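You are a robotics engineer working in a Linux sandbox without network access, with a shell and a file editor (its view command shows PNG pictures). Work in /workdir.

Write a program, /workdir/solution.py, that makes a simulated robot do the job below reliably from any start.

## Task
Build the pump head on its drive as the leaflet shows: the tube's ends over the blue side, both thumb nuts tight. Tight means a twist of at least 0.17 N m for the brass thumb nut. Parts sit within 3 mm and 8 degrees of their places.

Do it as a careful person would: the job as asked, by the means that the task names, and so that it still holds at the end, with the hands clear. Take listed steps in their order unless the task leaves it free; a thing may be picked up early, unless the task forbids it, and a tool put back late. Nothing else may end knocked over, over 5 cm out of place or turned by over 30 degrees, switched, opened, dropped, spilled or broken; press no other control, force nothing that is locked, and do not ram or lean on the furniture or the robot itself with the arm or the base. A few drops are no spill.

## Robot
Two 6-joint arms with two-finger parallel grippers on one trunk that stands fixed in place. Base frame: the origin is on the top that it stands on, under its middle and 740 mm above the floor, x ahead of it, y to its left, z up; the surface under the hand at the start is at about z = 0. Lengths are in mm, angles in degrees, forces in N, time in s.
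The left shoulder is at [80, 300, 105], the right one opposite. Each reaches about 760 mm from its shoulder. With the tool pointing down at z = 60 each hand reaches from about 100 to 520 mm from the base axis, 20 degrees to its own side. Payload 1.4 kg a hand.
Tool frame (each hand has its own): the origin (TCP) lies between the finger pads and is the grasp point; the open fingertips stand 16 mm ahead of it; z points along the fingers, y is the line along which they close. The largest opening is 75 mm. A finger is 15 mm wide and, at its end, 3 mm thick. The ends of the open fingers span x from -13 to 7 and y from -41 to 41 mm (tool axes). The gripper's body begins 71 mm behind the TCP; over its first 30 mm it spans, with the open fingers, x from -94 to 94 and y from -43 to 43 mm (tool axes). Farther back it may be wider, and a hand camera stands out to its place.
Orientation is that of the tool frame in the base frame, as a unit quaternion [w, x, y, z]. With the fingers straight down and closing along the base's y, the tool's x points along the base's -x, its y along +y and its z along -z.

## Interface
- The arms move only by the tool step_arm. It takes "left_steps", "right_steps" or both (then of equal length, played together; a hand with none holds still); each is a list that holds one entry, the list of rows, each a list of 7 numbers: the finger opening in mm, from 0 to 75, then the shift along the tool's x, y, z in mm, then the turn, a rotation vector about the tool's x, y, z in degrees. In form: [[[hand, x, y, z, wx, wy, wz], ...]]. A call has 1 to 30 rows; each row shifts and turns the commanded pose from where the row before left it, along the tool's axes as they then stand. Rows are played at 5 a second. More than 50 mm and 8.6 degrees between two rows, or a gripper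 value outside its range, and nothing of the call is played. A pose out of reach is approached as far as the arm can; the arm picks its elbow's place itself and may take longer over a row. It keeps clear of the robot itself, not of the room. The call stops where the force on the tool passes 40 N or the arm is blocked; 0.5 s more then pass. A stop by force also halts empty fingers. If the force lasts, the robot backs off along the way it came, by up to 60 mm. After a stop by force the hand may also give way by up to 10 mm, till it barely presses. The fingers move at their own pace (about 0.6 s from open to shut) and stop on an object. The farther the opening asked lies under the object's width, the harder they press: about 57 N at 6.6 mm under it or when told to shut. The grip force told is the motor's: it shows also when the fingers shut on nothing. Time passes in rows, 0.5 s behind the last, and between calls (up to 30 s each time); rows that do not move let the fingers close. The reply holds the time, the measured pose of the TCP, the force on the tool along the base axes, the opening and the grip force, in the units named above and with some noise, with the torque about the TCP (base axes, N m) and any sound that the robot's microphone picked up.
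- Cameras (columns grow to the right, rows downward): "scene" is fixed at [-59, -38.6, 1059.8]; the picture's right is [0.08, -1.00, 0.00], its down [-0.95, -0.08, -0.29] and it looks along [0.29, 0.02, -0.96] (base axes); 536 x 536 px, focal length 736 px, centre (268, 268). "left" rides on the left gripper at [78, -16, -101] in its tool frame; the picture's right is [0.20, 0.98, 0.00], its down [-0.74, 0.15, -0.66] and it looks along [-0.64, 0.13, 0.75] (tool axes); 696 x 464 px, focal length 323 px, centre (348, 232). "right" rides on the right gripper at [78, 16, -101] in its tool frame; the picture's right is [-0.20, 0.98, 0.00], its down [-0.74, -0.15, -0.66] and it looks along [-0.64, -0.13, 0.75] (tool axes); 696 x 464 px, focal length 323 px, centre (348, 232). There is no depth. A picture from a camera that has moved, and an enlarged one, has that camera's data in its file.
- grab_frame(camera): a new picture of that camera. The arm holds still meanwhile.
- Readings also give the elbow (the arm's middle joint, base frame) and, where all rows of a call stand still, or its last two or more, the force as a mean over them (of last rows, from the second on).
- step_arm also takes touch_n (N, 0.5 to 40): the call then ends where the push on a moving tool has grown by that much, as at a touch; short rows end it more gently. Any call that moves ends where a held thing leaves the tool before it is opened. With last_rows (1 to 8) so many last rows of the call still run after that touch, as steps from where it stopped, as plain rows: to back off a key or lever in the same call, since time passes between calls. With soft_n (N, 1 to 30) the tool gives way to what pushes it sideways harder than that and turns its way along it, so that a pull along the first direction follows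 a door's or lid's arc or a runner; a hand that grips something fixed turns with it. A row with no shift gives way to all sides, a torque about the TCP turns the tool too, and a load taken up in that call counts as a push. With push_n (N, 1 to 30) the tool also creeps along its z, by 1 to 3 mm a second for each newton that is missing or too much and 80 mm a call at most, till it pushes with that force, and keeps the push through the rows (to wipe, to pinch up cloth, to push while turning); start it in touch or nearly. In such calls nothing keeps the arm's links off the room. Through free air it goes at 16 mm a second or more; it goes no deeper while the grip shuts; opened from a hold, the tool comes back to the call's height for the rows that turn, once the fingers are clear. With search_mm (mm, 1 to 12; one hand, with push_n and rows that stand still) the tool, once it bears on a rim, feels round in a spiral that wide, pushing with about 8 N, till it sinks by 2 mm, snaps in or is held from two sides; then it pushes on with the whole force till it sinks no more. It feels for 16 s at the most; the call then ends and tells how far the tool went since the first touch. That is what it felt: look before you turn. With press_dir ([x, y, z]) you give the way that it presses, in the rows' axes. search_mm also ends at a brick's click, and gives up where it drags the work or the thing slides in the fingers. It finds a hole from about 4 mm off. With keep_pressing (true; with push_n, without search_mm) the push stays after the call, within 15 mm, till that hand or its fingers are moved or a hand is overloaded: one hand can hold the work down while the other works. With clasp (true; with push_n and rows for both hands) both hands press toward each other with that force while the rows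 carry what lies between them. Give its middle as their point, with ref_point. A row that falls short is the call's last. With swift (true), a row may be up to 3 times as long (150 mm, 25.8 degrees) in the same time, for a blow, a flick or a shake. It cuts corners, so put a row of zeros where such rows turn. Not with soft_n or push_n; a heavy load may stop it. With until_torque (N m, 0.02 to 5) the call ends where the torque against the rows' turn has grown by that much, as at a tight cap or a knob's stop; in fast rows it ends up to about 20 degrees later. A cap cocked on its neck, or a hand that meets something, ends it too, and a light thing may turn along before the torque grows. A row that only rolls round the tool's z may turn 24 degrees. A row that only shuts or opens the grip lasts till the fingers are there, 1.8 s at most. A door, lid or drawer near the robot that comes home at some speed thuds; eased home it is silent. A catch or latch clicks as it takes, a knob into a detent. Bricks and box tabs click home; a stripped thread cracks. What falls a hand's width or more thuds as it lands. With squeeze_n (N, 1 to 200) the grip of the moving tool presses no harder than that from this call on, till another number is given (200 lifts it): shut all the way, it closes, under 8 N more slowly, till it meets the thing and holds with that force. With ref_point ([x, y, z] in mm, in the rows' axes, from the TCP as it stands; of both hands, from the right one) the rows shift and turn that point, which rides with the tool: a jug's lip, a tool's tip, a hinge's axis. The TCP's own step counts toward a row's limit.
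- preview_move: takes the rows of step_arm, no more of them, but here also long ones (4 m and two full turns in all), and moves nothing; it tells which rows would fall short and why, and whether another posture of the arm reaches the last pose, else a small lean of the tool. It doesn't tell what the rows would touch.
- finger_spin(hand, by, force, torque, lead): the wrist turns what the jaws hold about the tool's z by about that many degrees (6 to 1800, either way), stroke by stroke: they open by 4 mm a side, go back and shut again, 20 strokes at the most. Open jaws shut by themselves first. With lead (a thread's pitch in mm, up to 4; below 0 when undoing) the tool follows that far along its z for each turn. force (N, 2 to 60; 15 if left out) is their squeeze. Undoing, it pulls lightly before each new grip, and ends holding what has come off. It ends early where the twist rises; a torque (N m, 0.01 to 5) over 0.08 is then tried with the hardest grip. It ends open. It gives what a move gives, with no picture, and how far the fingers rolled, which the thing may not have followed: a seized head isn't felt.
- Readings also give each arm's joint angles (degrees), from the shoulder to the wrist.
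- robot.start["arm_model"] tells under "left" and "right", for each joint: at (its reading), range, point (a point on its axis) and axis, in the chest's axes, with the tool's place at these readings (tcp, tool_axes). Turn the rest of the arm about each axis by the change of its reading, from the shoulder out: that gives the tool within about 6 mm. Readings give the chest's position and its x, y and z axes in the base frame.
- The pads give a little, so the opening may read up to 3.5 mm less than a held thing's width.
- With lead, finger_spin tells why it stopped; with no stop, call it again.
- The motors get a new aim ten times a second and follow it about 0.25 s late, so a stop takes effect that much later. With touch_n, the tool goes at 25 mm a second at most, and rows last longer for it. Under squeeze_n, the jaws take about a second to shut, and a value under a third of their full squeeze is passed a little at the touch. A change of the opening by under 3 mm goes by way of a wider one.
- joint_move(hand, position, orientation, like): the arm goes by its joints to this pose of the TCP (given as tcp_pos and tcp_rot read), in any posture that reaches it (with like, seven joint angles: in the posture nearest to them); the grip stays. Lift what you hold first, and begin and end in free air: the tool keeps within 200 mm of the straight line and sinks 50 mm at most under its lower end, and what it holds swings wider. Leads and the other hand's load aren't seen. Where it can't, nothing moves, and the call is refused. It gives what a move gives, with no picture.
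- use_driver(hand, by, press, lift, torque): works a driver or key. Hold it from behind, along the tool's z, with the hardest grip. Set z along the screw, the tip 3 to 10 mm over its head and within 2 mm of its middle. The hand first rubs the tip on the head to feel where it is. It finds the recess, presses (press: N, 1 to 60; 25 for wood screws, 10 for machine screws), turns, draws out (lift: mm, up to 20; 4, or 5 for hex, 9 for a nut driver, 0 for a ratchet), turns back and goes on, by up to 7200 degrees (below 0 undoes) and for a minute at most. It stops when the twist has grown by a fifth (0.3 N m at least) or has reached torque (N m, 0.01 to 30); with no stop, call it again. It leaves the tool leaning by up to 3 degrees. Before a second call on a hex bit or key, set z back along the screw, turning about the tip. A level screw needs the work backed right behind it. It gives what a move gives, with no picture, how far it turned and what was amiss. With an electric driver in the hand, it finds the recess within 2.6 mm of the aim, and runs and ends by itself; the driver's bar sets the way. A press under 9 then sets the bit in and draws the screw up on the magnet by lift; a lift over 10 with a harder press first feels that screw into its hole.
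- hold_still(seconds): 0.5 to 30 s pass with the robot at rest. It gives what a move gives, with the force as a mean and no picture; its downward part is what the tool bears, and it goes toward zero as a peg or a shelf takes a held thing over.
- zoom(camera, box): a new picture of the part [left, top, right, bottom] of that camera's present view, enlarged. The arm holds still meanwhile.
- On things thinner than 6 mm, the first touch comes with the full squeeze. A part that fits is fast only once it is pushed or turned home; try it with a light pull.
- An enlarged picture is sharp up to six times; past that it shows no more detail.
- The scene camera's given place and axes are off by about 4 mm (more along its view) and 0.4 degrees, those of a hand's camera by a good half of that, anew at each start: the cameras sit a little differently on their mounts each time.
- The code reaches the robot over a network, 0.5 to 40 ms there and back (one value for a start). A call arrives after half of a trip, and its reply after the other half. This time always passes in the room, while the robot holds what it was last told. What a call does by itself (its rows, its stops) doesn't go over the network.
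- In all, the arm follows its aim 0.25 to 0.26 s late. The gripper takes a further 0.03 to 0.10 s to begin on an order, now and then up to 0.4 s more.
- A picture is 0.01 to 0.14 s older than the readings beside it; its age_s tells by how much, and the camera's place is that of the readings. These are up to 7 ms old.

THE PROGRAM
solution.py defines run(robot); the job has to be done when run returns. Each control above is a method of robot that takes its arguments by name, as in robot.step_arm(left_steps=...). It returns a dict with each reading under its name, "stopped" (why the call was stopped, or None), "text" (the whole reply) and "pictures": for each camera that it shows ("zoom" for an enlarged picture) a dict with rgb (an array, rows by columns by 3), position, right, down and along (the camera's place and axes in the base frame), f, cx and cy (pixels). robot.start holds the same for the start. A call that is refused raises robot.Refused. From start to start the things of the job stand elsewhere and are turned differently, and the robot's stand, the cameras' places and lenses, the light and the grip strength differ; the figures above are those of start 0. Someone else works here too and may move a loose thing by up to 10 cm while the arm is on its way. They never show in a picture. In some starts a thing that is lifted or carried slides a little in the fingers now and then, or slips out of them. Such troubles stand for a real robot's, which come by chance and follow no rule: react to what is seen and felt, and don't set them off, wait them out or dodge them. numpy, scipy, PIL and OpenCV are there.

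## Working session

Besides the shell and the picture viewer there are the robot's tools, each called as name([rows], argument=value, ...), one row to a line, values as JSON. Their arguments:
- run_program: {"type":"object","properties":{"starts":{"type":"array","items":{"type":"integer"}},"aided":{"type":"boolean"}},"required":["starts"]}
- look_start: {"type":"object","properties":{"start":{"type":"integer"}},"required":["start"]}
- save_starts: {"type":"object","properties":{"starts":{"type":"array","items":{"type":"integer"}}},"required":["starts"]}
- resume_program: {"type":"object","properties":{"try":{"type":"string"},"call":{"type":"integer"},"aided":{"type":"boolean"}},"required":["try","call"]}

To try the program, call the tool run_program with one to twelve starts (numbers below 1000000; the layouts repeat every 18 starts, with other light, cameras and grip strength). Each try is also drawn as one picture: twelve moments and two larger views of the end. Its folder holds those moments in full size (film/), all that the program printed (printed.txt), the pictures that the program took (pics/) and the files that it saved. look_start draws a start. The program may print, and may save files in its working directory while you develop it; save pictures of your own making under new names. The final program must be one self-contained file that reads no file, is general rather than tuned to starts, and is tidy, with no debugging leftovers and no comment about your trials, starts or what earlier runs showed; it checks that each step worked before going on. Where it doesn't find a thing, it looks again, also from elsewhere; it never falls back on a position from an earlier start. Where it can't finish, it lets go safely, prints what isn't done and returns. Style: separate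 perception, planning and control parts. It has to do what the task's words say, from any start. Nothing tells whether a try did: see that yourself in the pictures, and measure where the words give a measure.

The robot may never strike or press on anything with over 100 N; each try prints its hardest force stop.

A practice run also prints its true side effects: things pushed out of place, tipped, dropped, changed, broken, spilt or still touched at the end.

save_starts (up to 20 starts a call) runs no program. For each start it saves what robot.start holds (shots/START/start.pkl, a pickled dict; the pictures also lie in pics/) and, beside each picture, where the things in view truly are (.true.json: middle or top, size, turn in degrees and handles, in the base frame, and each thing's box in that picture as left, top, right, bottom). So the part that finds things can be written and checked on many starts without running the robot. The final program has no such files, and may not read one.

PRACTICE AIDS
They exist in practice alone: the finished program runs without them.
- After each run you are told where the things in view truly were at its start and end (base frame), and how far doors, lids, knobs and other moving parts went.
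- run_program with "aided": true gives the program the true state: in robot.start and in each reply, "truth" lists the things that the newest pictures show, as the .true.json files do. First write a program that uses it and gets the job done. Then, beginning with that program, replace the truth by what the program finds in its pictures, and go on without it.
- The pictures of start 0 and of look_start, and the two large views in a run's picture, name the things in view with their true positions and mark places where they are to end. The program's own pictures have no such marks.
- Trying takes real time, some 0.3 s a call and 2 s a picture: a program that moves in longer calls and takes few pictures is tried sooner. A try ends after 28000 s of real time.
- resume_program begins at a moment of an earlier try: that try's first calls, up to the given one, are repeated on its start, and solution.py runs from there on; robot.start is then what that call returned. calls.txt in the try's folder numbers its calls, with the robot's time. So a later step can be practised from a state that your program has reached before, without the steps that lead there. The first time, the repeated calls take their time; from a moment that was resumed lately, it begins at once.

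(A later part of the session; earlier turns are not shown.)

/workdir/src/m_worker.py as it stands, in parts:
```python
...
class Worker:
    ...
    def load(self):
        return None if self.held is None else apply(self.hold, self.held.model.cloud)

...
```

```bash
cd /workdir; cat exp/common.py exp/trace.py exp/e5.py; cat tmp/dev.py tmp/fits.py tmp/ed.py
```

```text
import pickle,time
np.set_printoptions(precision=2,suppress=True,linewidth=200)
def quat(R):
    q=Rotation.from_matrix(R).as_quat();return [float(q[3]),*map(float,q[:3])]
def tcp(r,h):
    q=r[h+'_tcp_rot'];return pose(r[h+'_tcp_pos'],Rotation.from_quat([*q[1:],q[0]]).as_matrix())
def desc(T): return f"[{T[0,3]:.1f} {T[1,3]:.1f} {T[2,3]:.1f}] y{yaw_of(T):.1f} t{tilt_of(T):.1f}"
MODELS={'spare pump drive':DRIVE,'pump rotor':ROTOR,'pump roller':ROLLER,'roller keeper disc':DISC,'tube track':TRACK,'pump head cover':COVER,'brass thumb nut':NUT,'pump leaflet':LEAFLET,'rotor parts board':BOARDS[0],'pump housing board':BOARDS[1]}
def true_things(truth):
    out=[]
    for t in truth:
        m=MODELS.get(t['name'])
        if m is None: continue
        T=pose(np.array(t['centre'])-[0,0,t['size'][2]/2],yaw=t['yaw'])
        if m is TRACK: T=T@pose([0,7,0])
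        if m is LEAFLET: T[2,3]=0
        out.append(Thing(m,T))
    return out
# tracing wrappers, development only
LOG=[];PICS=[0];CALLS=[0];DEPTH=[0];T0=time.process_time()
def say(*a): print(f"{CALLS[0]:4d}"+"  "*DEPTH[0],*a)
class Spy:
    def __init__(s,r): s.r=r;s.start=r.start;s.Refused=r.Refused
    def __getattr__(s,n):
        def f(**k):
            r=getattr(s.r,n)(**k);CALLS[0]+=1
            if r.get('stopped'): say('!! stopped',n,r['stopped'])
            if n=='finger_spin' or any(w in r.get('text','') for w in ('sound','heard','short')): say('>>',n,[l for l in r['text'].split('\n') if not l.startswith(('left_','right_','chest'))])
            for p in r.get('pictures',{}).values(): p['call']=CALLS[0]
            return r
        return f
_vi=View.__init__
def _init(s,picture,*a,**k): _vi(s,picture,*a,**k);s.call=picture.get('call',0);s.balance=a[0] if a else 1
View.__init__=_init
def _logfit(views,model,frame,screens,fit,kind):
    v=views[0]
    say(f"  {kind} {model.name} s{fit.score:.2f} n{fit.count} pic{v.call} moved",offset_between(frame,fit.frame,UP*model.height/2).round(1))
    LOG.append(dict(call=v.call,model=model.name,cam=v.frame.copy(),balance=v.balance,guess=frame,frame=fit.frame,score=fit.score,screens=[(s.pieces,f,g) for s,f,g in screens]))
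_refine,_match=refine,match;INNER=[0]
def refine(views,model,frame,spread,reach,screens=(),*a,**k):
    fit=_refine(views,model,frame,spread,reach,screens,*a,**k)
    if not INNER[0]: _logfit(views,model,frame,screens,fit,'refine')
    return fit
def match(view,model,guess,reach,spread,screens=(),*a,**k):
    INNER[0]+=1
    try: fit=_match(view,model,guess,reach,spread,screens,*a,**k)
    finally: INNER[0]-=1
    if not INNER[0]: _logfit([view],model,guess,screens,fit,'match')
    return fit
def show(x):
    if isinstance(x,Thing): return x.model.name+desc(x.frame)
    if isinstance(x,np.ndarray) and x.shape==(4,4): return desc(x)
    if isinstance(x,(tuple,list)): return '('+' '.join(map(show,x))+')'
    if isinstance(x,Seat): return f'seat{np.round(x.offset)}'
    if isinstance(x,Model): return x.name
    if isinstance(x,Worker): return x.arm.hand
    if isinstance(x,float): return f'{x:.2f}'
    return str(x) if isinstance(x,(int,str,np.ndarray,type(None),bool)) else type(x).__name__
def trace(cls,name,after=None,before=True):
    if not hasattr(cls,name): return
    f=getattr(cls,name)
    def g(s,*a,**k):
        who=s.arm.hand[0] if hasattr(s,'arm') else s.hand[0] if hasattr(s,'hand') else ''
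        if before: say(who,name,show(a));DEPTH[0]+=1
        try: r=f(s,*a,**k)
        except Setback as e: say('SETBACK in',name,e);raise
        finally: DEPTH[0]-=before
        if after: say(who,name,'->',after(s,r,*a))
        return r
    setattr(cls,name,g)
for n in ('pick','release','meet_drive','put_down','tighten','stand_up','press'): trace(Worker,n)
trace(Worker,'insert',lambda s,r,*a:show(r))
trace(Worker,'see_work',lambda s,r,*a:show(r)+f" lag {s.arm.aim-s.arm.joints} F {s.arm.reply[s.arm.hand+'_wrist_force']}",False)
trace(Worker,'see_held',lambda s,r,*a:f"hold {s.hold[:3,3]} axis {s.hold[:3,2]*57.3} width {s.arm.width}",False)
trace(Worker,'register',lambda s,r,*a:f"bias {s.arm.kinematics.bias}",False)
trace(Worker,'travel',lambda s,r,*a:f"q {s.arm.joints.round()} at {s.arm.tool[:3,3].round()}",False)
trace(Arm,'settle',lambda s,r,*a:f"miss {s.tool[:3,3]-a[0][:3,3]} rot {rotvec(s.tool@inv(a[0]))}",False)
trace(Planner,'choose',lambda s,r,*a:f"{s.kinematics.side} {r[0]:.1f} "+('' if r[1] is None else f"lean {np.degrees(np.arcsin(r[1][2,0]))*-1:.0f} cpu {time.process_time()-T0:.0f}"),False)
def dump(): pickle.dump(LOG,open('fits.pkl','wb'));say('cpu',round(time.process_time()-T0))
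def run(robot):
    robot=Spy(robot)
    bench=Bench();bench.things=true_things(robot.start['truth'])
    L,R=W=[Worker(robot,h,bench) for h in HANDS];L.other,R.other=R,L
    try:
        for w in W: w.arm.jump(w.PARKED)
        L.meet_drive()
        def mount(part,seat):
            costs=[w.planner(part).choose(seat)[0] for w in W];w=W[int(np.argmin(costs))]
            w.other.park()
            if w.drive_bias is None: w.meet_drive()
            w.pick(part,seat);w.insert(seat)
        drive=bench.drive;rotor=bench.all(ROTOR)[0]
        mount(rotor,Seat(ROTOR,drive,(0,0,DECK),8))
        for part,pin in zip(bench.all(ROLLER),PINS): mount(part,Seat(ROLLER,rotor,(*pin,8),23))
        mount(bench.all(DISC)[0],Seat(DISC,rotor,(0,0,24),7))
        mount(bench.all(TRACK)[0],Seat(TRACK,drive,(0,0,DECK),46))
        mount(bench.all(COVER)[0],Seat(COVER,drive,(0,0,94),12))
    except Setback as e: print('END',e)
    finally: dump()
import glob,json,time,sys
for f in sorted(glob.glob('/workdir/src/*.py')): exec(compile(open(f).read(),f,'exec'))
exec(open('/workdir/exp/common.py').read())
from PIL import Image
def load(path):
    p={k:np.array(v) if isinstance(v,list) else v for k,v in json.load(open(path+'.json')).items()}
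    p['rgb']=np.array(Image.open(path+'.png').convert('RGB'));return p
def draw(view,items,k=1.0,im=None):
    if im is None: im=cv2.resize(np.clip(view.rgb,0,255).astype(np.uint8),None,fx=k,fy=k,interpolation=cv2.INTER_CUBIC)
    for model,frame,*scr in items:
        s=Samples(view,model,frame,scr[0] if scr else ())
        if not len(s.points): continue
        off,clear=find_edges(view,s,3.0)
        nz=max(0.12*view.scale(frame[:3,3]),0.8)*1.5
        for p,o,c in zip(s.pixels,off,clear):
            col=(0,255,0) if c>0.5 and abs(o)<nz else (255,0,255)
            cv2.circle(im,(int((p[0]*k-.5)*16),int((p[1]*k-.5)*16)),14,col,-1,cv2.LINE_AA,4)
    return im
def sheet(ims,cols,path,size=None):
    h=max(i.shape[0] for i in ims);w=max(i.shape[1] for i in ims)
    o=np.zeros((h*((len(ims)+cols-1)//cols),w*cols,3),np.uint8)
    for n,i in enumerate(ims): o[n//cols*h:n//cols*h+i.shape[0],n%cols*w:n%cols*w+i.shape[1]]=i
    if size: o=cv2.resize(o,None,fx=size,fy=size,interpolation=cv2.INTER_AREA)
    Image.fromarray(o).save(path)
def desc(T): return f"{np.round(T[:3,3],2)} yaw {yaw_of(T):.1f} tilt {tilt_of(T):.2f}"
# usage: fits.py rundir call,call,...  [scale]
exec(open('/workdir/tmp/dev.py').read())
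ALL={m.name:m for m in [v for v in list(globals().values()) if isinstance(v,Model)]+list(BOARDS)}
def view_of(run,call,cam=None,balance=1):
    cs=[int(l.split()[0]) for l in open(run+'/calls.txt') if l.split()[-1] in ('zoom','grab_frame')]
    fs=sorted((f for f in glob.glob(f'{run}/pics/*.png') if '/000_' not in f),key=lambda f:int(f.split('/')[-1].split('_')[0]))
    f=fs[cs.index(call)][:-4]
    return View(load(f),balance,cam)
def entries(run):
    L=pickle.load(open(run+'/fits.pkl','rb'))
    return L
def scr(e): return [(Solid(p),f,g) for p,f,g in e['screens']]
if __name__=='__main__' and len(sys.argv)>2:
    run=sys.argv[1] if '/' in sys.argv[1] else 'runs/'+sys.argv[1];L=entries(run);ims=[]
    for c in map(int,sys.argv[2].split(',')):
        es={e['model']+str(np.round(e['guess'][:2,3]/30)):e for e in L if e['call']==c}
        if not es: v=view_of(run,c);im=draw(v,[])
        else:
            e=list(es.values())[0];v=view_of(run,c,e['cam'],e['balance'])
            im=None
            for e in es.values():
                v.frame=e['cam'];im=draw(v,[(ALL[e['model']],e['frame'],scr(e))],1,im)
        cv2.putText(im,str(c),(5,20),0,.7,(255,255,0),2);ims.append(im)
    sheet(ims,2 if len(ims)<7 else 3,'tmp/a.png',float(sys.argv[3]) if len(sys.argv)>3 else None)
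def sub(p,*pairs):
    p='/workdir/'+p;s=open(p).read()
    for a,b in zip(pairs[::2],pairs[1::2]):
        assert s.count(a)==1,(s.count(a),a)
        s=s.replace(a,b)
    open(p,'w').write(s)
def between(p,a,b,new):
    p='/workdir/'+p;s=open(p).read();i=s.index(a);j=s.index(b,i) if b else len(s)
    open(p,'w').write(s[:i]+new+s[j:])
```

run_program(starts=[6,15], aided=true)

```text
start 6: the program ran to its end; ended at 292 s after 256 calls; force stops 0; side effects: none; picture: runs/014_start6/film.png
truly, at the start (base frame, mm): spare pump drive middle [169.0, 106.0, 53.0], turned -172.0 degrees; pump rotor middle [474.0, 327.0, 16.0], turned -71.0 degrees; pump roller middle [205.0, 213.0, 8.0], turned 141.0 degrees; pump roller middle [450.0, 250.0, 8.0], turned -178.0 degrees; pump roller middle [443.0, 99.0, 8.0], turned 34.0 degrees; roller keeper disc middle [351.0, 281.0, 18.0], turned -117.0 degrees; tube track middle [299.0, -230.0, 23.0], turned 175.0 degrees; pump head cover middle [211.0, -355.0, 12.0], turned -159.0 degrees; brass thumb nut middle [333.0, 172.0, 8.0], turned 130.0 degrees; brass thumb nut middle [364.0, 70.0, 8.0], turned -145.0 degrees; rotor parts board middle [325.0, 332.0, 8.0], turned -97.0 degrees; pump housing board middle [323.0, -196.0, 8.0], turned -93.0 degrees; white spill cloth middle [339.0, 558.0, 18.0], its own corners [[412.0, 577.0, 3.0], [294.0, 517.0, 3.0], [215.0, 623.0, 3.0], [455.0, 621.0, 3.0]], 45% lying open; yellow spill cloth middle [526.0, 534.0, 21.0], its own corners [[548.0, 569.0, 3.0], [513.0, 638.0, 14.0], [442.0, 504.0, 3.0], [577.0, 412.0, 3.0]], 36% lying open; pump leaflet middle [619.0, 97.0, 133.0], turned -89.0 degrees
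truly, at the end (base frame, mm): spare pump drive middle [169.0, 106.0, 53.0], turned -172.0 degrees; pump rotor middle [169.0, 107.0, 74.0], turned -52.0 degrees; pump roller middle [152.0, 114.0, 74.0], turned 22.0 degrees; pump roller middle [171.0, 89.0, 74.0], turned -23.0 degrees; roller keeper disc middle [168.0, 107.0, 86.0], turned -172.0 degrees; tube track middle [168.0, 112.0, 75.0], turned -172.0 degrees; pump head cover middle [169.0, 106.0, 104.0], turned 8.0 degrees; brass thumb nut middle [333.0, 172.0, 8.0], turned 130.0 degrees; brass thumb nut middle [364.0, 70.0, 8.0], turned -145.0 degrees; rotor parts board middle [325.0, 332.0, 8.0], turned -97.0 degrees; white spill cloth middle [339.0, 558.0, 18.0], its own corners [[412.0, 577.0, 3.0], [294.0, 517.0, 3.0], [215.0, 623.0, 3.0], [455.0, 621.0, 3.0]], 45% lying open; pump housing board middle [323.0, -196.0, 8.0], turned -93.0 degrees; yellow spill cloth middle [526.0, 534.0, 21.0], its own corners [[548.0, 569.0, 3.0], [513.0, 638.0, 14.0], [442.0, 504.0, 3.0], [577.0, 412.0, 3.0]], 36% lying open; pump leaflet middle [620.0, 97.0, 133.0], turned -90.0 degrees
.69 -0.08]
 226     refine cover s0.86 n259 pic226 moved [-1.5 -0.  -0.6  0.5 -0.3  0.5]
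 228   r settle -> miss [ 0.24 -0.62 -0.18] rot [-0.01 -0.94 -0.59]
 232     refine cover s0.82 n219 pic232 moved [ 0.1  0.4 -0.8  0.3  0.3 -0.1]
 232   r see_held -> hold [ 2.28  0.03 27.83] axis [ -9.7   -0.39 -56.47] width 18.5
 232 r insert (seat[ 0  0 94])
 233   r travel -> q [73. 35. 48. 84. 82. -9.] at [170. 104. 157.]
 234     match drive s0.90 n255 pic234 moved [ 1.7  0.9  0.   0.7  1.1 -0.8]
 234   r register -> bias [ 1.93  2.48 -2.15  1.86  4.77 -5.06]
 235     refine cover s0.86 n219 pic235 moved [ 0.  -0.  -0.   0.1 -0.  -0. ]
 235   r see_held -> hold [ 2.27  0.02 27.84] axis [ -9.64  -0.37 -56.48] width 18.5
 235   r see_work -> [-4.5 -0.6 35.2] y-179.6 t1.5 lag [ 0.04  0.46  0.    0.28 -0.31 -0.37] F [-1.0, -2.2, -1.6]
 237   r settle -> miss [-0.26 -0.04 -2.79] rot [-0.38 -0.12 -0.01]
 238     refine drive s0.79 n236 pic238 moved [ 0.4 -0.7  0.8 -0.1  0.1  0. ]
 238   r register -> bias [ 1.79  2.44 -1.89  1.74  4.66 -5.18]
 239     refine cover s0.87 n219 pic239 moved [ 0. -0. -0. -0.  0.  0.]
 239   r see_held -> hold [ 2.27 -0.01 27.84] axis [ -9.65  -0.37 -56.48] width 18.5
 239   r see_work -> [-0.3 0.9 12.4] y-180.0 t0.5 lag [ 0.14  0.49  0.36 -0.15  0.12  0.21] F [0.7, 0.2, -0.1]
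 245   r settle -> miss [0.35 1.15 1.38] rot [ 0.59 -0.46 -0.08]
 247     refine drive s0.79 n215 pic247 moved [ 0.3 -0.  -0.3  0.  -0.  -0. ]
 247   r register -> bias [ 1.76  2.43 -1.94  1.77  4.68 -5.22]
 248     refine cover s0.90 n189 pic248 moved [-0.1  0.  -0.   0.  -0.1 -0. ]
 248   r see_held -> hold [ 2.25  0.03 27.86] axis [ -9.62  -0.31 -56.49] width 18.5
 248   r see_work -> [-0.3 -0.8 1.8] y180.0 t1.4 lag [ 0.06  0.73 -0.34  0.1  -0.12 -0.  ] F [-0.2, -3.2, -1.5]
 250     refine drive s0.78 n215 pic250 moved [ 0.2 -0.5  0.5 -0.  -0.1 -0.1]
 250   r register -> bias [ 1.75  2.28 -1.58  1.57  4.74 -5.31]
 251     refine cover s0.90 n191 pic251 moved [ 0. -0.  0.  0.  0.  0.]
 251   r see_held -> hold [ 2.25 -0.   27.85] axis [ -9.62  -0.33 -56.49] width 18.5
 251   r see_work -> [-0.3 -0.5 0.4] y180.0 t0.2 lag [ 0.02  0.36  1.57 -1.08 -0.31 -0.19] F [1.9, 2.5, 6.2]
 251   r release ()
 255     refine drive s0.76 n260 pic255 moved [-0.6  1.9  1.   0.7 -1.   0.8]
 255   r register -> bias [ 2.31  0.43  1.77 -0.99  5.61 -4.1 ]
 256     refine cover s0.92 n236 pic256 moved [-0.3  0.4 -1.4  0.5 -0.9 -0.5]
 256 r insert -> [-0.1 0.5 -1.4] y-0.5 t1.1
 256 cpu 13

start 15: the program ran to its end; ended at 10 s after 9 calls; force stops 0; side effects: none; picture: runs/014_start15/film.png
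truly, at the start (base frame, mm): spare pump drive middle [202.0, -26.0, 53.0], turned 149.0 degrees; pump rotor middle [442.0, 77.0, 16.0], turned 171.0 degrees; pump roller middle [373.0, 303.0, 14.0], turned -121.0 degrees; pump roller middle [209.0, 111.0, 8.0], turned 108.0 degrees; pump roller middle [376.0, 359.0, 8.0], turned 101.0 degrees; roller keeper disc middle [367.0, 169.0, 18.0], turned -110.0 degrees; tube track middle [267.0, -294.0, 23.0], turned -88.0 degrees; pump head cover middle [390.0, -381.0, 20.0], turned -95.0 degrees; brass thumb nut middle [367.0, 21.0, 8.0], turned -155.0 degrees; brass thumb nut middle [394.0, -62.0, 8.0], turned 8.0 degrees; pump housing board middle [328.0, -291.0, 8.0], turned -88.0 degrees; rotor parts board middle [335.0, 217.0, 8.0], turned -90.0 degrees; white spill cloth middle [339.0, 458.0, 18.0], its own corners [[412.0, 477.0, 3.0], [294.0, 417.0, 3.0], [215.0, 523.0, 3.0], [455.0, 521.0, 3.0]], 45% lying open; yellow spill cloth middle [526.0, 434.0, 21.0], its own corners [[548.0, 469.0, 3.0], [513.0, 538.0, 14.0], [442.0, 404.0, 3.0], [577.0, 312.0, 3.0]], 36% lying open; pump leaflet middle [609.0, -19.0, 133.0], turned -86.0 degrees
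truly, at the end (base frame, mm): spare pump drive middle [202.0, -26.0, 53.0], turned 149.0 degrees; pump rotor middle [412.0, -18.0, 16.0], turned 170.0 degrees; pump roller middle [373.0, 303.0, 14.0], turned -121.0 degrees; pump roller middle [209.0, 111.0, 8.0], turned 108.0 degrees; roller keeper disc middle [367.0, 169.0, 18.0], turned -110.0 degrees; tube track middle [267.0, -294.0, 23.0], turned -88.0 degrees; pump head cover middle [390.0, -381.0, 20.0], turned -95.0 degrees; brass thumb nut middle [367.0, 21.0, 8.0], turned -155.0 degrees; brass thumb nut middle [394.0, -62.0, 8.0], turned 8.0 degrees; rotor parts board middle [335.0, 217.0, 8.0], turned -90.0 degrees; pump leaflet middle [609.0, -19.0, 133.0], turned -86.0 degrees; pump housing board middle [328.0, -291.0, 8.0], turned -88.0 degrees; yellow spill cloth middle [526.0, 434.0, 21.0], its own corners [[548.0, 469.0, 3.0], [513.0, 538.0, 14.0], [442.0, 404.0, 3.0], [577.0, 312.0, 3.0]], 36% lying open; white spill cloth middle [339.0, 458.0, 18.0], its own corners [[412.0, 477.0, 3.0], [294.0, 417.0, 3.0], [215.0, 523.0, 3.0], [455.0, 521.0, 3.0]], 45% lying open
   2 l meet_drive ()
   3   l travel -> q [66. 23. 65. 84. 90. -0.] at [202. -23. 171.]
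   4     match drive s0.94 n266 pic4 moved [ 16.2 -12.7  -1.9   1.3  -4.6  -0.2]
   4   l register -> bias [ 2.97  0.76 -1.68 -1.91  4.22  2.56]
   5     match fingertips s0.78 n80 pic5 moved [-0.2 -1.9  0.7  0.1 -0.  -0.1]
   6     refine drive s0.96 n268 pic6 moved [-1.  -2.   0.8 -0.1  0.1 -0.1]
   6   l register -> bias [ 3.16  0.86 -1.64 -2.02  4.11  2.86]
   6  choose -> 1.0 18.9 lean 0 cpu 1
   6  choose -> -1.0 301.3 lean -10 cpu 1
   6 l pick (rotor[442.0 77.0 0.5] y171.0 t0.0 seat[ 0.  0. 60.])
   6    choose -> 1.0 18.9 lean 0 cpu 1
   7   l travel -> q [ 30.  47.  47.  85.  86. -29.] at [441.  77.  83.]
   8     match rotor s0.18 n239 pic8 moved [-5.1 37.1  6.3  0.5 -0.6 81.6]
   9     refine rotor s0.02 n236 pic9 moved [ 2.4 -0.7  0.6 -0.6 -0.9 -0.3]
   9   SETBACK in pick the rotor is not where it was
END the rotor is not where it was
   9 cpu 1
```

View /workdir/runs/014_start6/film.png

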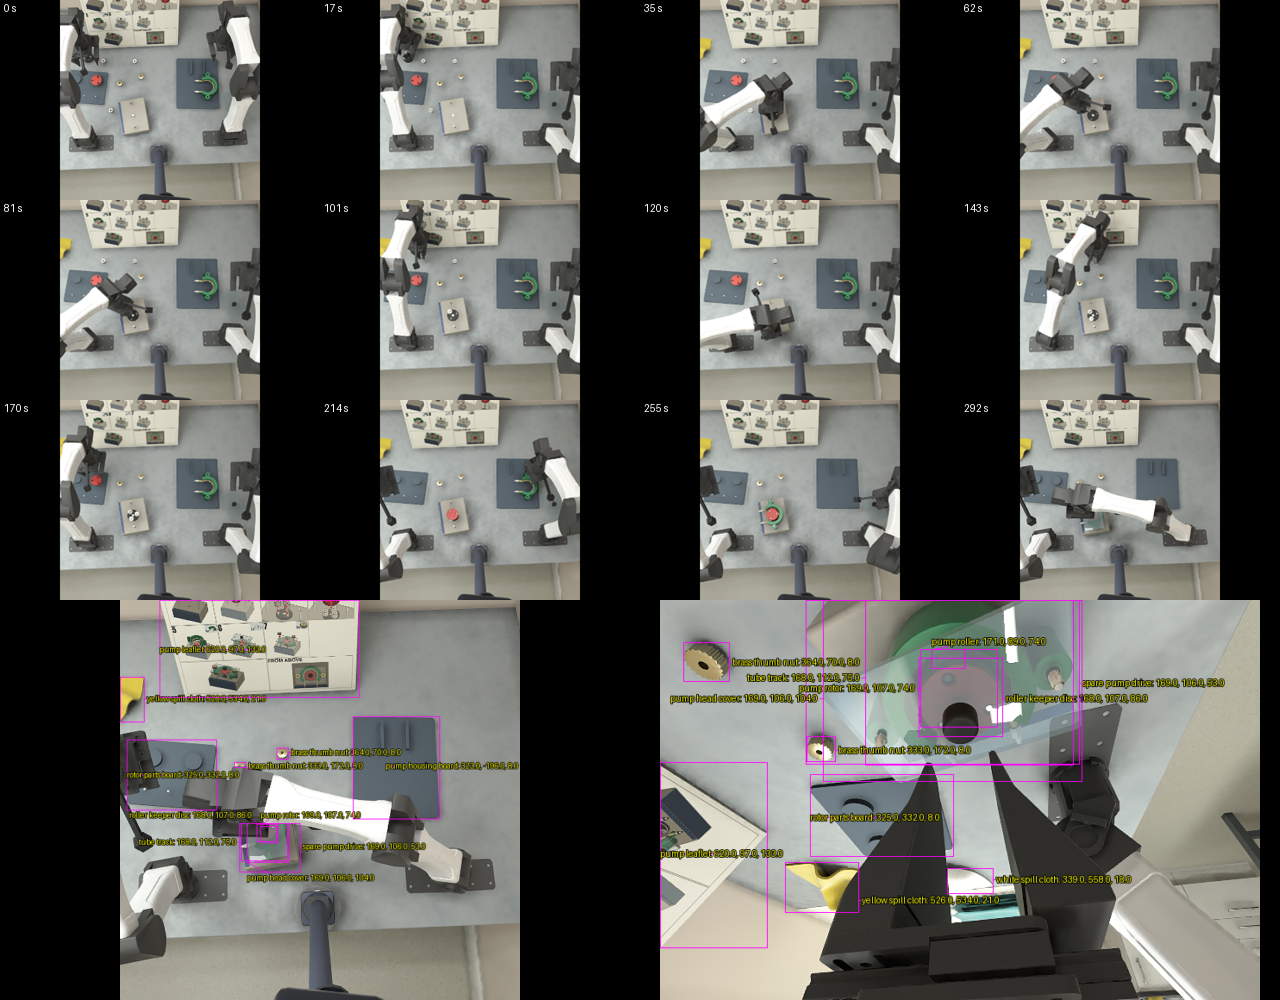

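```bash
cd /workdir; grep -v -E "register|refine drive|settle" runs/014_start6/printed.txt | cut -c1-170 | head -190
```

```text
   2 l meet_drive ()
   3   l travel -> q [61. -1. 97. 84. 90.  0.] at [165. 106. 166.]
   4     match drive s0.89 n382 pic4 moved [ 3.2  0.7  3.1  0.8 -1.3 -1.7]
   5     match fingertips s0.91 n80 pic5 moved [ 1.2  0.9 -3.7  0.  -0.  -0.1]
   6  choose -> 1.0 4.4 lean 0 cpu 1
   6  choose -> -1.0 inf 
   6 l pick (rotor[474.0 327.0 0.5] y-71.0 t0.0 seat[ 0.  0. 60.])
   6    choose -> 1.0 4.4 lean 0 cpu 1
   7   l travel -> q [ -2.  43.  56.  80.  89. -24.] at [474. 327.  79.]
   8     match rotor s0.87 n288 pic8 moved [-2.3  0.2 -2.3 -0.6  1.5 -0.8]
   9     refine rotor s0.88 n288 pic9 moved [-0.2 -0.3  0.6  0.6 -0.5  0.5]
   9     match roller s0.89 n174 pic8 moved [ 0.3 -0.9  1.2  0.2 -0.1 -0. ]
   9     match rotor board s0.00 n0 pic8 moved [ 0.  0. -0.  0.  0.  0.]
   9    choose -> 1.0 4.6 lean 0 cpu 2
  12     refine rotor s0.88 n285 pic12 moved [ 1.9 -0.1  0.3 -0.2  0.1  0.2]
  20     refine rotor s0.85 n257 pic20 moved [-0.6 -0.6 -0.3 -0.  -0.4 -0.2]
  20   l see_held -> hold [ 0.82 -0.02 17.77] axis [  0.21   0.31 -57.3 ] width 48.4
  20 l insert (seat[ 0.  0. 60.])
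  21   l travel -> q [ 51.  -5. 104.  81.  89.  47.] at [172. 106. 148.]
  22     match drive s0.81 n277 pic22 moved [ 0.4  1.2 -0.8 -0.2 -0.   0. ]
  23     refine rotor s0.80 n257 pic23 moved [ 0.   0.  -0.   0.   0.1  0.1]
  23   l see_held -> hold [ 0.79  0.01 17.81] axis [  0.19   0.23 -57.3 ] width 48.4
  23   l see_work -> [-2.3 -1.5 70.7] y119.9 t0.5 lag [ 0.4   0.06  0.89 -0.57  0.04  0.55] F [-0.3, 0.7, 1.1]
  29     refine rotor s0.72 n257 pic29 moved [-0.  -0.   0.  -0.  -0.1 -0.2]
  29   l see_held -> hold [ 0.82 -0.02 17.78] axis [  0.22   0.28 -57.3 ] width 48.4
  29   l see_work -> [-0.3 0.3 11.5] y119.7 t0.6 lag [ 0.07  0.31  0.2  -0.13  0.19  0.17] F [-0.2, 1.3, 0.8]
  34     refine rotor s0.78 n257 pic34 moved [-0. -0.  0. -0. -0.  0.]
  34   l see_held -> hold [ 0.84 -0.01 17.75] axis [  0.21   0.3  -57.3 ] width 48.4
  34   l see_work -> [0.0 -0.8 0.7] y119.8 t2.6 lag [0.05 0.58 0.15 0.1  0.2  0.18] F [0.1, 0.4, 3.8]
  34   l release ()
  39     refine rotor s0.76 n250 pic39 moved [-0.2  0.5 -0.3 -0.3  0.  -0.1]
  39 l insert -> [-0.2 0.4 -0.3] y-0.1 t0.3
  39  choose -> 1.0 6.3 lean 0 cpu 3
  39  choose -> -1.0 1356.8 lean 20 cpu 3
  39 l pick (roller[205.0 213.0 0.0] y141.0 t0.0 seat[ 0. 18.  8.])
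  39    choose -> 1.0 6.3 lean 0 cpu 3
  40   l travel -> q [ 20. -17. 130.  66.  89.  48.] at [207. 213.  76.]
  41     match roller s0.81 n174 pic41 moved [ 0.1 -1.1  2.2  0.4  1.4  0. ]
  42     refine roller s0.91 n173 pic42 moved [ 0.2  1.4  2.9 -0.6 -1.7  0. ]
  42     match rotor board s0.70 n41 pic41 moved [ 1.4 -2.6 -2.5 -0.1  0.2  0.5]
  42    choose -> 1.0 6.4 lean 0 cpu 3
  45     refine roller s0.82 n173 pic45 moved [ 0.7  1.9 -1.1  0.1 -0.1  0. ]
  50     refine roller s0.84 n109 pic50 moved [-0.3  0.2 -0.9  0.1 -0.2 -0. ]
  50   l see_held -> hold [ 0.08 -0.36 20.92] axis [ -0.19  -0.17 -57.3 ] width 17.8
  50 l insert (seat[ 0. 18.  8.])
  51   l travel -> q [ 44. -15. 112.  83.  88. 105.] at [185. 119. 150.]
  52     match drive s0.87 n356 pic52 moved [-2.   1.1 -0.5  0.3 -0.   0.4]
  53     refine roller s0.73 n109 pic53 moved [ 0.  -0.1 -0.2  0.1 -0.2  0. ]
  53   l see_held -> hold [-0.01 -0.29 21.11] axis [ -0.3  -0.3 -57.3] width 17.8
  53     refine rotor s0.85 n249 pic53 moved [-0.  -0.2  0.   0.  -0.   0.1]
  53   l see_work -> [-1.2 0.5 62.3] y-135.7 t0.2 lag [ 0.7   0.15  0.66 -0.41  0.17  0.88] F [-0.1, 0.0, 0.1]
  59     refine roller s0.75 n109 pic59 moved [-0.   0.   0.  -0.   0.2  0. ]
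  59   l see_held -> hold [-0.02 -0.36 21.08] axis [ -0.23  -0.14 -57.3 ] width 17.8
  59     refine rotor s0.91 n217 pic59 moved [ 0. -0.  0.  0. -0. -0.]
  59   l see_work -> [-1.3 0.9 26.1] y-134.9 t0.3 lag [ 0.24  0.47  0.67 -0.9   0.36  0.4 ] F [0.5, 2.1, 5.0]
  67     refine roller s0.76 n109 pic67 moved [ 0.   0.2  0.2  0.2 -0.  -0. ]
  67   l see_held -> hold [ 0.22 -0.41 20.86] axis [ -0.42  -0.11 -57.3 ] width 17.8
  67     refine rotor s0.75 n188 pic67 moved [-0.5  0.2  0.   0.  -0.   0.8]
  67   l see_work -> [1.2 -1.6 13.8] y-135.6 t2.6 lag [ 0.05  0.22  0.01  0.25  0.59 -0.04] F [-0.1, 0.5, -0.9]
  70     refine roller s0.80 n90 pic70 moved [ 0.  -0.  -0.  -0.1 -0.  -0. ]
  70   l see_held -> hold [ 0.18 -0.37 20.89] axis [ -0.34  -0.2  -57.3 ] width 17.8
  70     refine rotor s0.83 n206 pic70 moved [0.  0.1 0.  0.  0.  0. ]
  70   l see_work -> [1.2 -1.7 3.2] y-135.5 t0.6 lag [ 0.01 -0.1   1.79 -1.35  0.73  0.33] F [0.4, 0.5, 5.3]
  70   l release ()
  75     refine roller s0.93 n156 pic75 moved [ 0.3  2.6  4.4 -0.1  0.1  0. ]
  75 l insert -> [0.2 2.5 4.4] y0.0 t0.2
  75  choose -> 1.0 7.6 lean 0 cpu 5
  75  choose -> -1.0 inf 
  75 l pick (roller[449.6 250.9 1.2] y-178.0 t0.2 seat[-16.  -9.   8.])
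  75    choose -> 1.0 7.6 lean 0 cpu 5
  76   l travel -> q [ 7. 38. 68. 73. 89. -2.] at [451. 250.  64.]
  77     match roller s0.94 n173 pic77 moved [ 3.  -3.   2.7 -1.  -0.4  0. ]
  78     refine roller s0.97 n173 pic78 moved [ 0.1  0.1  0.4 -0.1  0.3  0. ]
  78     match disc s0.00 n0 pic77 moved [0. 0. 0. 0. 0. 0.]
  78     match rotor board s0.74 n34 pic77 moved [ 1.4  3.7  2.7  0.   0.  -0.5]
  78    choose -> 1.0 7.7 lean 0 cpu 5
  81     refine roller s0.95 n174 pic81 moved [ 0.2  1.6 -0.8 -0.1  0.   0. ]
  88     refine roller s0.16 n103 pic88 moved [ 0.9  0.3 -0.2 -0.3  0.1 -0. ]
  88     match roller s0.93 n121 pic88 moved [ 3.6 -0.2 -5.2 -0.8 -0.7  0. ]
  88   l see_held -> hold [ 3.66 -0.29 25.18] axis [ -0.88  -0.68 -57.29] width 17.4
  88 l insert (seat[-16.  -9.   8.])
  89   l travel -> q [ 76. -14. 111.  84.  88. -92.] at [149. 113. 154.]
  90     match drive s0.88 n201 pic90 moved [-2.1  1.   1.   1.2  0.2 -0. ]
  91     refine roller s0.89 n120 pic91 moved [-0.1 -0.  -0.3 -0.1  0.  -0. ]
  91   l see_held -> hold [ 3.54 -0.22 25.46] axis [ -0.89  -0.81 -57.29] width 17.4
  91     refine rotor s0.71 n207 pic91 moved [0.7 0.3 0.  0.  0.  0.8]
  91   l see_work -> [-2.0 -1.4 60.4] y74.3 t0.7 lag [-0.04  0.52  0.3  -0.44 -0.17 -0.06] F [0.0, 1.0, -0.7]
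  95     refine roller s0.87 n121 pic95 moved [ 0.1 -0.   0.2  0.1 -0.1 -0. ]
  95   l see_held -> hold [ 3.67 -0.26 25.24] axis [ -0.98  -0.73 -57.29] width 17.4
  95     refine rotor s0.67 n168 pic95 moved [-0.6 -0.5 -0.   0.   0.  -1.1]
  95   l see_work -> [-1.5 0.3 26.2] y75.8 t0.4 lag [ 0.45  0.52  0.89 -0.71  0.67  0.66] F [-1.0, 0.0, 5.4]
 104     refine roller s0.83 n122 pic104 moved [ 0.1  0.   0.   0.  -0.1  0. ]
 104   l see_held -> hold [ 3.75 -0.28 25.2 ] axis [ -1.07  -0.69 -57.29] width 17.3
 104     refine rotor s0.75 n147 pic104 moved [-0.1 -0.1 -0.   0.   0.  -0.6]
 104   l see_work -> [0.3 1.9 14.5] y75.5 t2.4 lag [ 0.28  0.23  0.13 -0.03 -0.41  0.2 ] F [0.3, -0.4, -0.7]
 107     refine roller s0.89 n99 pic107 moved [-0.1 -0.  -0.1  0.1  0.   0. ]
 107   l see_held -> hold [ 3.67 -0.27 25.29] axis [ -1.03  -0.64 -57.29] width 17.3
 107     refine rotor s0.71 n165 pic107 moved [ 0.7 -0.7 -0.   0.   0.   1.7]
 107   l see_work -> [0.3 1.9 3.2] y73.5 t0.8 lag [ 0.15  0.35  1.27 -1.36 -0.69 -0.22] F [-0.4, -0.7, 5.7]
 107   l release ()
 112     refine roller s0.97 n156 pic112 moved [ 1.9  0.1  4.2  0.3 -0.5  0. ]
 112 l insert -> [2.0 0.2 4.2] y0.0 t0.6
 112  choose -> 1.0 2.7 lean 0 cpu 7
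 112  choose -> -1.0 1193.2 lean 25 cpu 7
 112 l pick (roller[443.0 99.0 0.0] y34.0 t0.0 seat[16. -9.  8.])
 112    choose -> 1.0 2.7 lean 0 cpu 7
 113   l travel -> q [27. 50. 45. 83. 89. -1.] at [445.  97.  65.]
 114     match roller s0.95 n173 pic114 moved [-4.4  3.9  1.3  0.6  0.1 -0. ]
 115     refine roller s0.97 n173 pic115 moved [-0.2  0.2  0.7  0.3 -0.1 -0. ]
 115     match nut s0.00 n0 pic114 moved [ 0.  0. -0.  0.  0.  0.]
 115    choose -> 1.0 2.8 lean 0 cpu 7
 118     refine roller s0.96 n174 pic118 moved [-1.8 -2.2 -0.4 -0.  -0.  -0. ]
 125     refine roller s0.15 n102 pic125 moved [ 0.4 -0.   0.2  0.5 -0.1 -0. ]
 125     match roller s0.88 n116 pic125 moved [-1.5  1.7 -4.8  0.6  1.   0. ]
 125   l see_held -> hold [ 2.35 -0.56 24.81] axis [ -0.98   0.57 -57.29] width 17.3
 125 l insert (seat[16. -9.  8.])
 126   l travel -> q [ 64.   2.  97.  80.  89. -18.] at [176.  85. 148.]
 127     match drive s0.86 n256 pic127 moved [ 1.9 -1.1 -0.5 -0.3 -0.  -0. ]
 128     refine roller s0.91 n115 pic128 moved [-0.   0.   0.1 -0.  -0.1 -0. ]
 128   l see_held -> hold [ 2.4  -0.58 24.73] axis [ -0.88   0.5  -57.29] width 17.3
 128     refine rotor s0.80 n171 pic128 moved [ 0.   0.1 -0.   0.   0.  -0.1]
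 128   l see_work -> [4.3 3.3 56.6] y30.8 t0.2 lag [ 0.7  -0.71  0.15  0.32  0.02  0.02] F [0.2, -0.8, 0.4]
 132     refine roller s0.95 n115 pic132 moved [-0.1  0.1  0.3  0.  -0.  -0. ]
 132   l see_held -> hold [ 2.59 -0.62 24.41] axis [ -0.89   0.46 -57.29] width 17.3
 132     refine rotor s0.70 n134 pic132 moved [-0.   0.  -0.   0.   0.   0.1]
 132   l see_work -> [-0.2 1.3 25.9] y29.9 t0.3 lag [ 0.34  0.17  0.85 -0.43  0.31  0.48] F [0.2, 0.1, 1.6]
 139     refine roller s0.95 n115 pic139 moved [-0.   0.1  0.1  0.2 -0.   0. ]
 139   l see_held -> hold [ 2.7  -0.6  24.32] axis [ -1.02   0.38 -57.29] width 17.3
 139     refine rotor s0.70 n112 pic139 moved [ 0.1  0.2 -0.   0.   0.   0.2]
 139   l see_work -> [-2.3 0.6 13.9] y29.7 t3.1 lag [ 0.2   0.18  0.26 -0.61  0.13  0.18] F [-0.2, 1.2, 0.6]
 142     refine roller s0.88 n97 pic142 moved [ 0.1 -0.1 -0.3 -0.1 -0.  -0. ]
 142   l see_held -> hold [ 2.5  -0.56 24.64] axis [ -0.97   0.41 -57.29] width 17.3
 142     refine rotor s0.62 n134 pic142 moved [ 0.1  0.   0.   0.   0.  -0.2]
 142   l see_work -> [-2.4 0.6 3.2] y29.9 t1.0 lag [ 0.02  0.26  1.78 -2.44  0.07  0.05] F [1.0, -0.1, 8.0]
 142   l release ()
 147     refine roller s0.96 n156 pic147 moved [-1.7  1.6  4.1  0.2  0.1 -0. ]
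 147 l insert -> [-1.7 1.7 4.1] y-0.0 t0.2
 147  choose -> 1.0 4.0 lean 0 cpu 8
 147  choose -> -1.0 inf 
 147 l pick (disc[351.0 281.0 14.0] y-117.0 t0.0 seat[ 0  0 24])
 147    choose -> 1.0 4.0 lean 0 cpu 8
 148   l travel -> q [  4.  15. 101.  64.  89.  -5.] at [352. 280.  68.]
 149     match disc s0.84 n240 pic149 moved [-0.5 -2.2 -1.6 -0.6  0.5  0.1]
 150     refine disc s0.97 n240 pic150 moved [-0.1  0.3 -0.1 -0.3  0.   0. ]
 150     match nut s0.89 n152 pic149 moved [ 1.1 -0.9 -1.3  0.3 -0.4  1.9]
 150     match rotor board s0.87 n110 pic149 moved [-3.6 -2.3 -0.3 -0.2  0.3 -0. ]
 150    choose -> 1.0 3.9 lean 0 cpu 9
 153     refine disc s0.94 n240 pic153 moved [ 0.4  0.3  0.1 -0.  -0.  -0.2]
 160     refine disc s0.95 n214 pic160 moved [ 0.2 -0.3 -1.8 -0.3  0.1 -0.1]
 160   l see_held -> hold [ 0.34 -0.09 18.97] axis [ -0.21  -0.22 -57.3 ] width 48.5
 160 l insert (seat[ 0  0 24])
 161   l travel -> q [ 60.  -1. 100.  80.  88.  -2.] at [170. 105. 149.]
 162     match drive s0.87 n319 pic162 moved [-0.2 -0.2 -0.5  0.1 -0.1 -0.1]
 163     refine disc s0.94 n214 pic163 moved [-0.1  0.1 -0.3  0.1 -0.   0. ]
 163   l see_held -> hold [ 0.22 -0.08 19.23] axis [ -0.17  -0.18 -57.3 ] width 48.5
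 163     refine rotor s0.74 n96 pic163 moved [ 0.   0.  -0.   0.  -0.   0.2]
 163   l see_work -> [1.3 -0.2 46.6] y-120.3 t0.4 lag [ 0.13 -0.    0.97 -0.64  0.05  0.3 ] F [-0.5, 0.2, 0.3]
 169     refine disc s0.94 n214 pic169 moved [ 0.  -0.   0.1  0.  -0.   0. ]
 169   l see_held -> hold [ 0.26 -0.1  19.12] axis [ -0.13  -0.13 -57.3 ] width 48.5
 169     refine rotor s0.56 n43 pic169 moved [-0.1  0.  -0.   0.  -0.  -0. ]
 169   l see_work -> [0.1 0.3 11.4] y-120.1 t1.0 lag [0.27 0.36 0.22 0.02 0.22 0.13] F [-0.6, 0.3, 0.3]
 172     refine disc s0.91 n208 pic172 moved [ 0.1 -0.1  0.2  0.  -0.  -0.1]
 172   l see_held -> hold [ 0.34 -0.13 18.95] axis [ -0.13  -0.11 -57.3 ] width 48.5
 172     refine rotor s0.56 n39 pic172 moved [-0.1  0.1 -0.   0.  -0.   0. ]
 172   l see_work -> [-0.3 0.3 0.9] y-120.2 t1.8 lag [0.18 1.   0.11 0.14 0.15 0.08] F [-0.9, 0.0, 1.9]
 172   l release ()
 177     refine disc s0.97 n235 pic177 moved [ 0.  -0.4 -0.  -0.2  0.1 -0.1]
 177 l insert -> [-0.0 -0.4 -0.0] y-0.1 t0.2
 177  choose -> 1.0 inf 
 177  choose -> -1.0 1542.2 lean 15 cpu 10
 178 l travel -> q [ -8. -28.  99.  82.  90.   0.] at [235. 327. 238.]
 178 r meet_drive ()
 179   r travel -> q [75. 34. 49. 84. 90.  1.] at [167. 101. 170.]
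 180     match drive s0.79 n407 pic180 moved [13.3 -6.3 12.7 -3.9 -3.5 -6.3]
 181     match fingertips s0.86 n80 pic181 moved [ 3.2  1.5 -4.1  0.1 -0.  -0.1]
 182     match drive s0.93 n397 pic182 moved [-3.  -3.2 -3.5 -0.4 -0.7  0.3]
 182 r pick (track[298.4 -237.0 6.0] y175.0 t0.0 seat[ 0.  0. 60.])
 182    choose -> -1.0 4.1 lean 10 cpu 11
 183   r travel -> q [  6.  -5. 117.  56.  83. -12.] at [ 312. -271.   84.]
 184     match track s0.93 n265 pic184 moved [-0.1  5.4 -1.3  1.3 -1.6 -0.2]
 185     refine track s0.77 n260 pic185 moved [-0.3 -0.1 -0.3  0.   0.3  0. ]
 185     match cover s0.00 n0 pic184 moved [ 0.  0. -0.  0.  0.  0.]
 185     match housing board s0.80 n151 pic184 moved [ 4.1 -0.6 -1.8 -1.2 -0.1 -0.7]
 185    choose -> -1.0 4.1 lean 10 cpu 11
 188     refine track s0.81 n290 pic188 moved [ 0.  -1.2 -0.8  0.4  0.1  0.3]
 193     refine track s0.78 n240 pic193 moved [-0.1  0.1 -1.1 -0.4 -0.2 -0. ]
 193   r see_held -> hold [ 5.37 38.48 42.8 ] axis [ -9.95  -0.42 -56.43] width 12.5
 193 r insert (seat[ 0.  0. 60.])
 194   r travel -> q [68. 28. 54. 85. 91. 36.] at [189.  74. 177.]
 195     match drive s0.94 n117 pic195 moved [-0.4  0.8 -0.9 -0.4 -1.   0.4]
```

```bash
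cd /workdir; python3 - <<'E'
import json,glob
for s in (6,15,3):
    for t in json.load(open(glob.glob(f'shots/{s}/pics/*scene*.true.json')[0])):
        if 'cloth' not in t['name']: print(s,{k:v for k,v in t.items() if k not in('box',)})
E
python3 tmp/fits.py 014_start6 75,112,147,78; tail -62 runs/014_start6/printed.txt | grep -v -E "register|settle" | cut -c1-170 | head -30
```

```text
 202   r see_held -> hold [ 5.37 38.43 42.66] axis [ -9.95  -0.36 -56.43] width 12.5
 202   r see_work -> [-4.2 3.3 49.1] y-0.1 t0.8 lag [ 0.18  0.23 -0.17  0.2   0.13  0.16] F [0.1, -0.2, -1.4]
 211     refine drive s0.85 n148 pic211 moved [-0.5  0.1  0.1 -1.  -1.1  0.7]
 212     refine track s0.76 n241 pic212 moved [-0.  -0.   0.  -0.1  0.  -0. ]
 212   r see_held -> hold [ 5.32 38.47 42.64] axis [ -9.88  -0.42 -56.44] width 12.3
 212   r see_work -> [2.4 -1.8 36.6] y-0.6 t2.7 lag [ 0.14  0.42 -0.24 -0.36 -0.15 -0.01] F [-0.8, -2.3, -0.7]
 214     refine drive s0.79 n166 pic214 moved [-0.3 -1.6  0.8  0.4  0.1 -0.1]
 215     refine track s0.74 n226 pic215 moved [ 0.2 -0.   0.2 -0.1 -0.2 -0.2]
 215   r see_held -> hold [ 5.48 38.61 42.37] axis [ -9.99  -0.56 -56.42] width 12.5
 215   r see_work -> [1.2 -0.6 1.1] y-0.6 t0.7 lag [-0.31 -0.98  1.31 -1.35 -0.87 -0.76] F [0.8, 2.0, 2.4]
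 215   r release ()
 219     refine drive s0.83 n185 pic219 moved [ 0.7  1.4  0.4 -0.2 -0.3  0.2]
 220     refine track s0.83 n228 pic220 moved [ 0.7 -1.4 -0.9  1.2  1.2 -0.4]
 220 r insert -> [0.4 -1.0 -0.9] y-0.4 t1.7
 220  choose -> 1.0 inf 
 220  choose -> -1.0 1.8 lean 10 cpu 12
 220 r pick (cover[211.0 -355.0 0.5] y-159.0 t0.0 seat[ 0  0 94])
 220    choose -> -1.0 1.8 lean 10 cpu 12
 221   r travel -> q [-26. -27. 138.  61.  92.  58.] at [ 209. -354.   68.]
 222     match cover s0.77 n268 pic222 moved [ 8.6 11.   1.8  2.2 -2.  -0.1]
 223     refine cover s0.89 n265 pic223 moved [-0.1 -1.   2.4 -1.  -1.7 -0.7]
 223     match housing board s0.62 n30 pic222 moved [-2.1  2.   0.  -0.   0.1  0.2]
 223    choose -> -1.0 1.9 lean 10 cpu 12
 226     refine cover s0.86 n259 pic226 moved [-1.5 -0.  -0.6  0.5 -0.3  0.5]
 232     refine cover s0.82 n219 pic232 moved [ 0.1  0.4 -0.8  0.3  0.3 -0.1]
 232   r see_held -> hold [ 2.28  0.03 27.83] axis [ -9.7   -0.39 -56.47] width 18.5
 232 r insert (seat[ 0  0 94])
 233   r travel -> q [73. 35. 48. 84. 82. -9.] at [170. 104. 157.]
 234     match drive s0.90 n255 pic234 moved [ 1.7  0.9  0.   0.7  1.1 -0.8]
 235     refine cover s0.86 n219 pic235 moved [ 0.  -0.  -0.   0.1 -0.  -0. ]Traceback (most recent call last):
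  File "<stdin>", line 4, in <module>
TypeError: string indices must be integers, not 'str'
```

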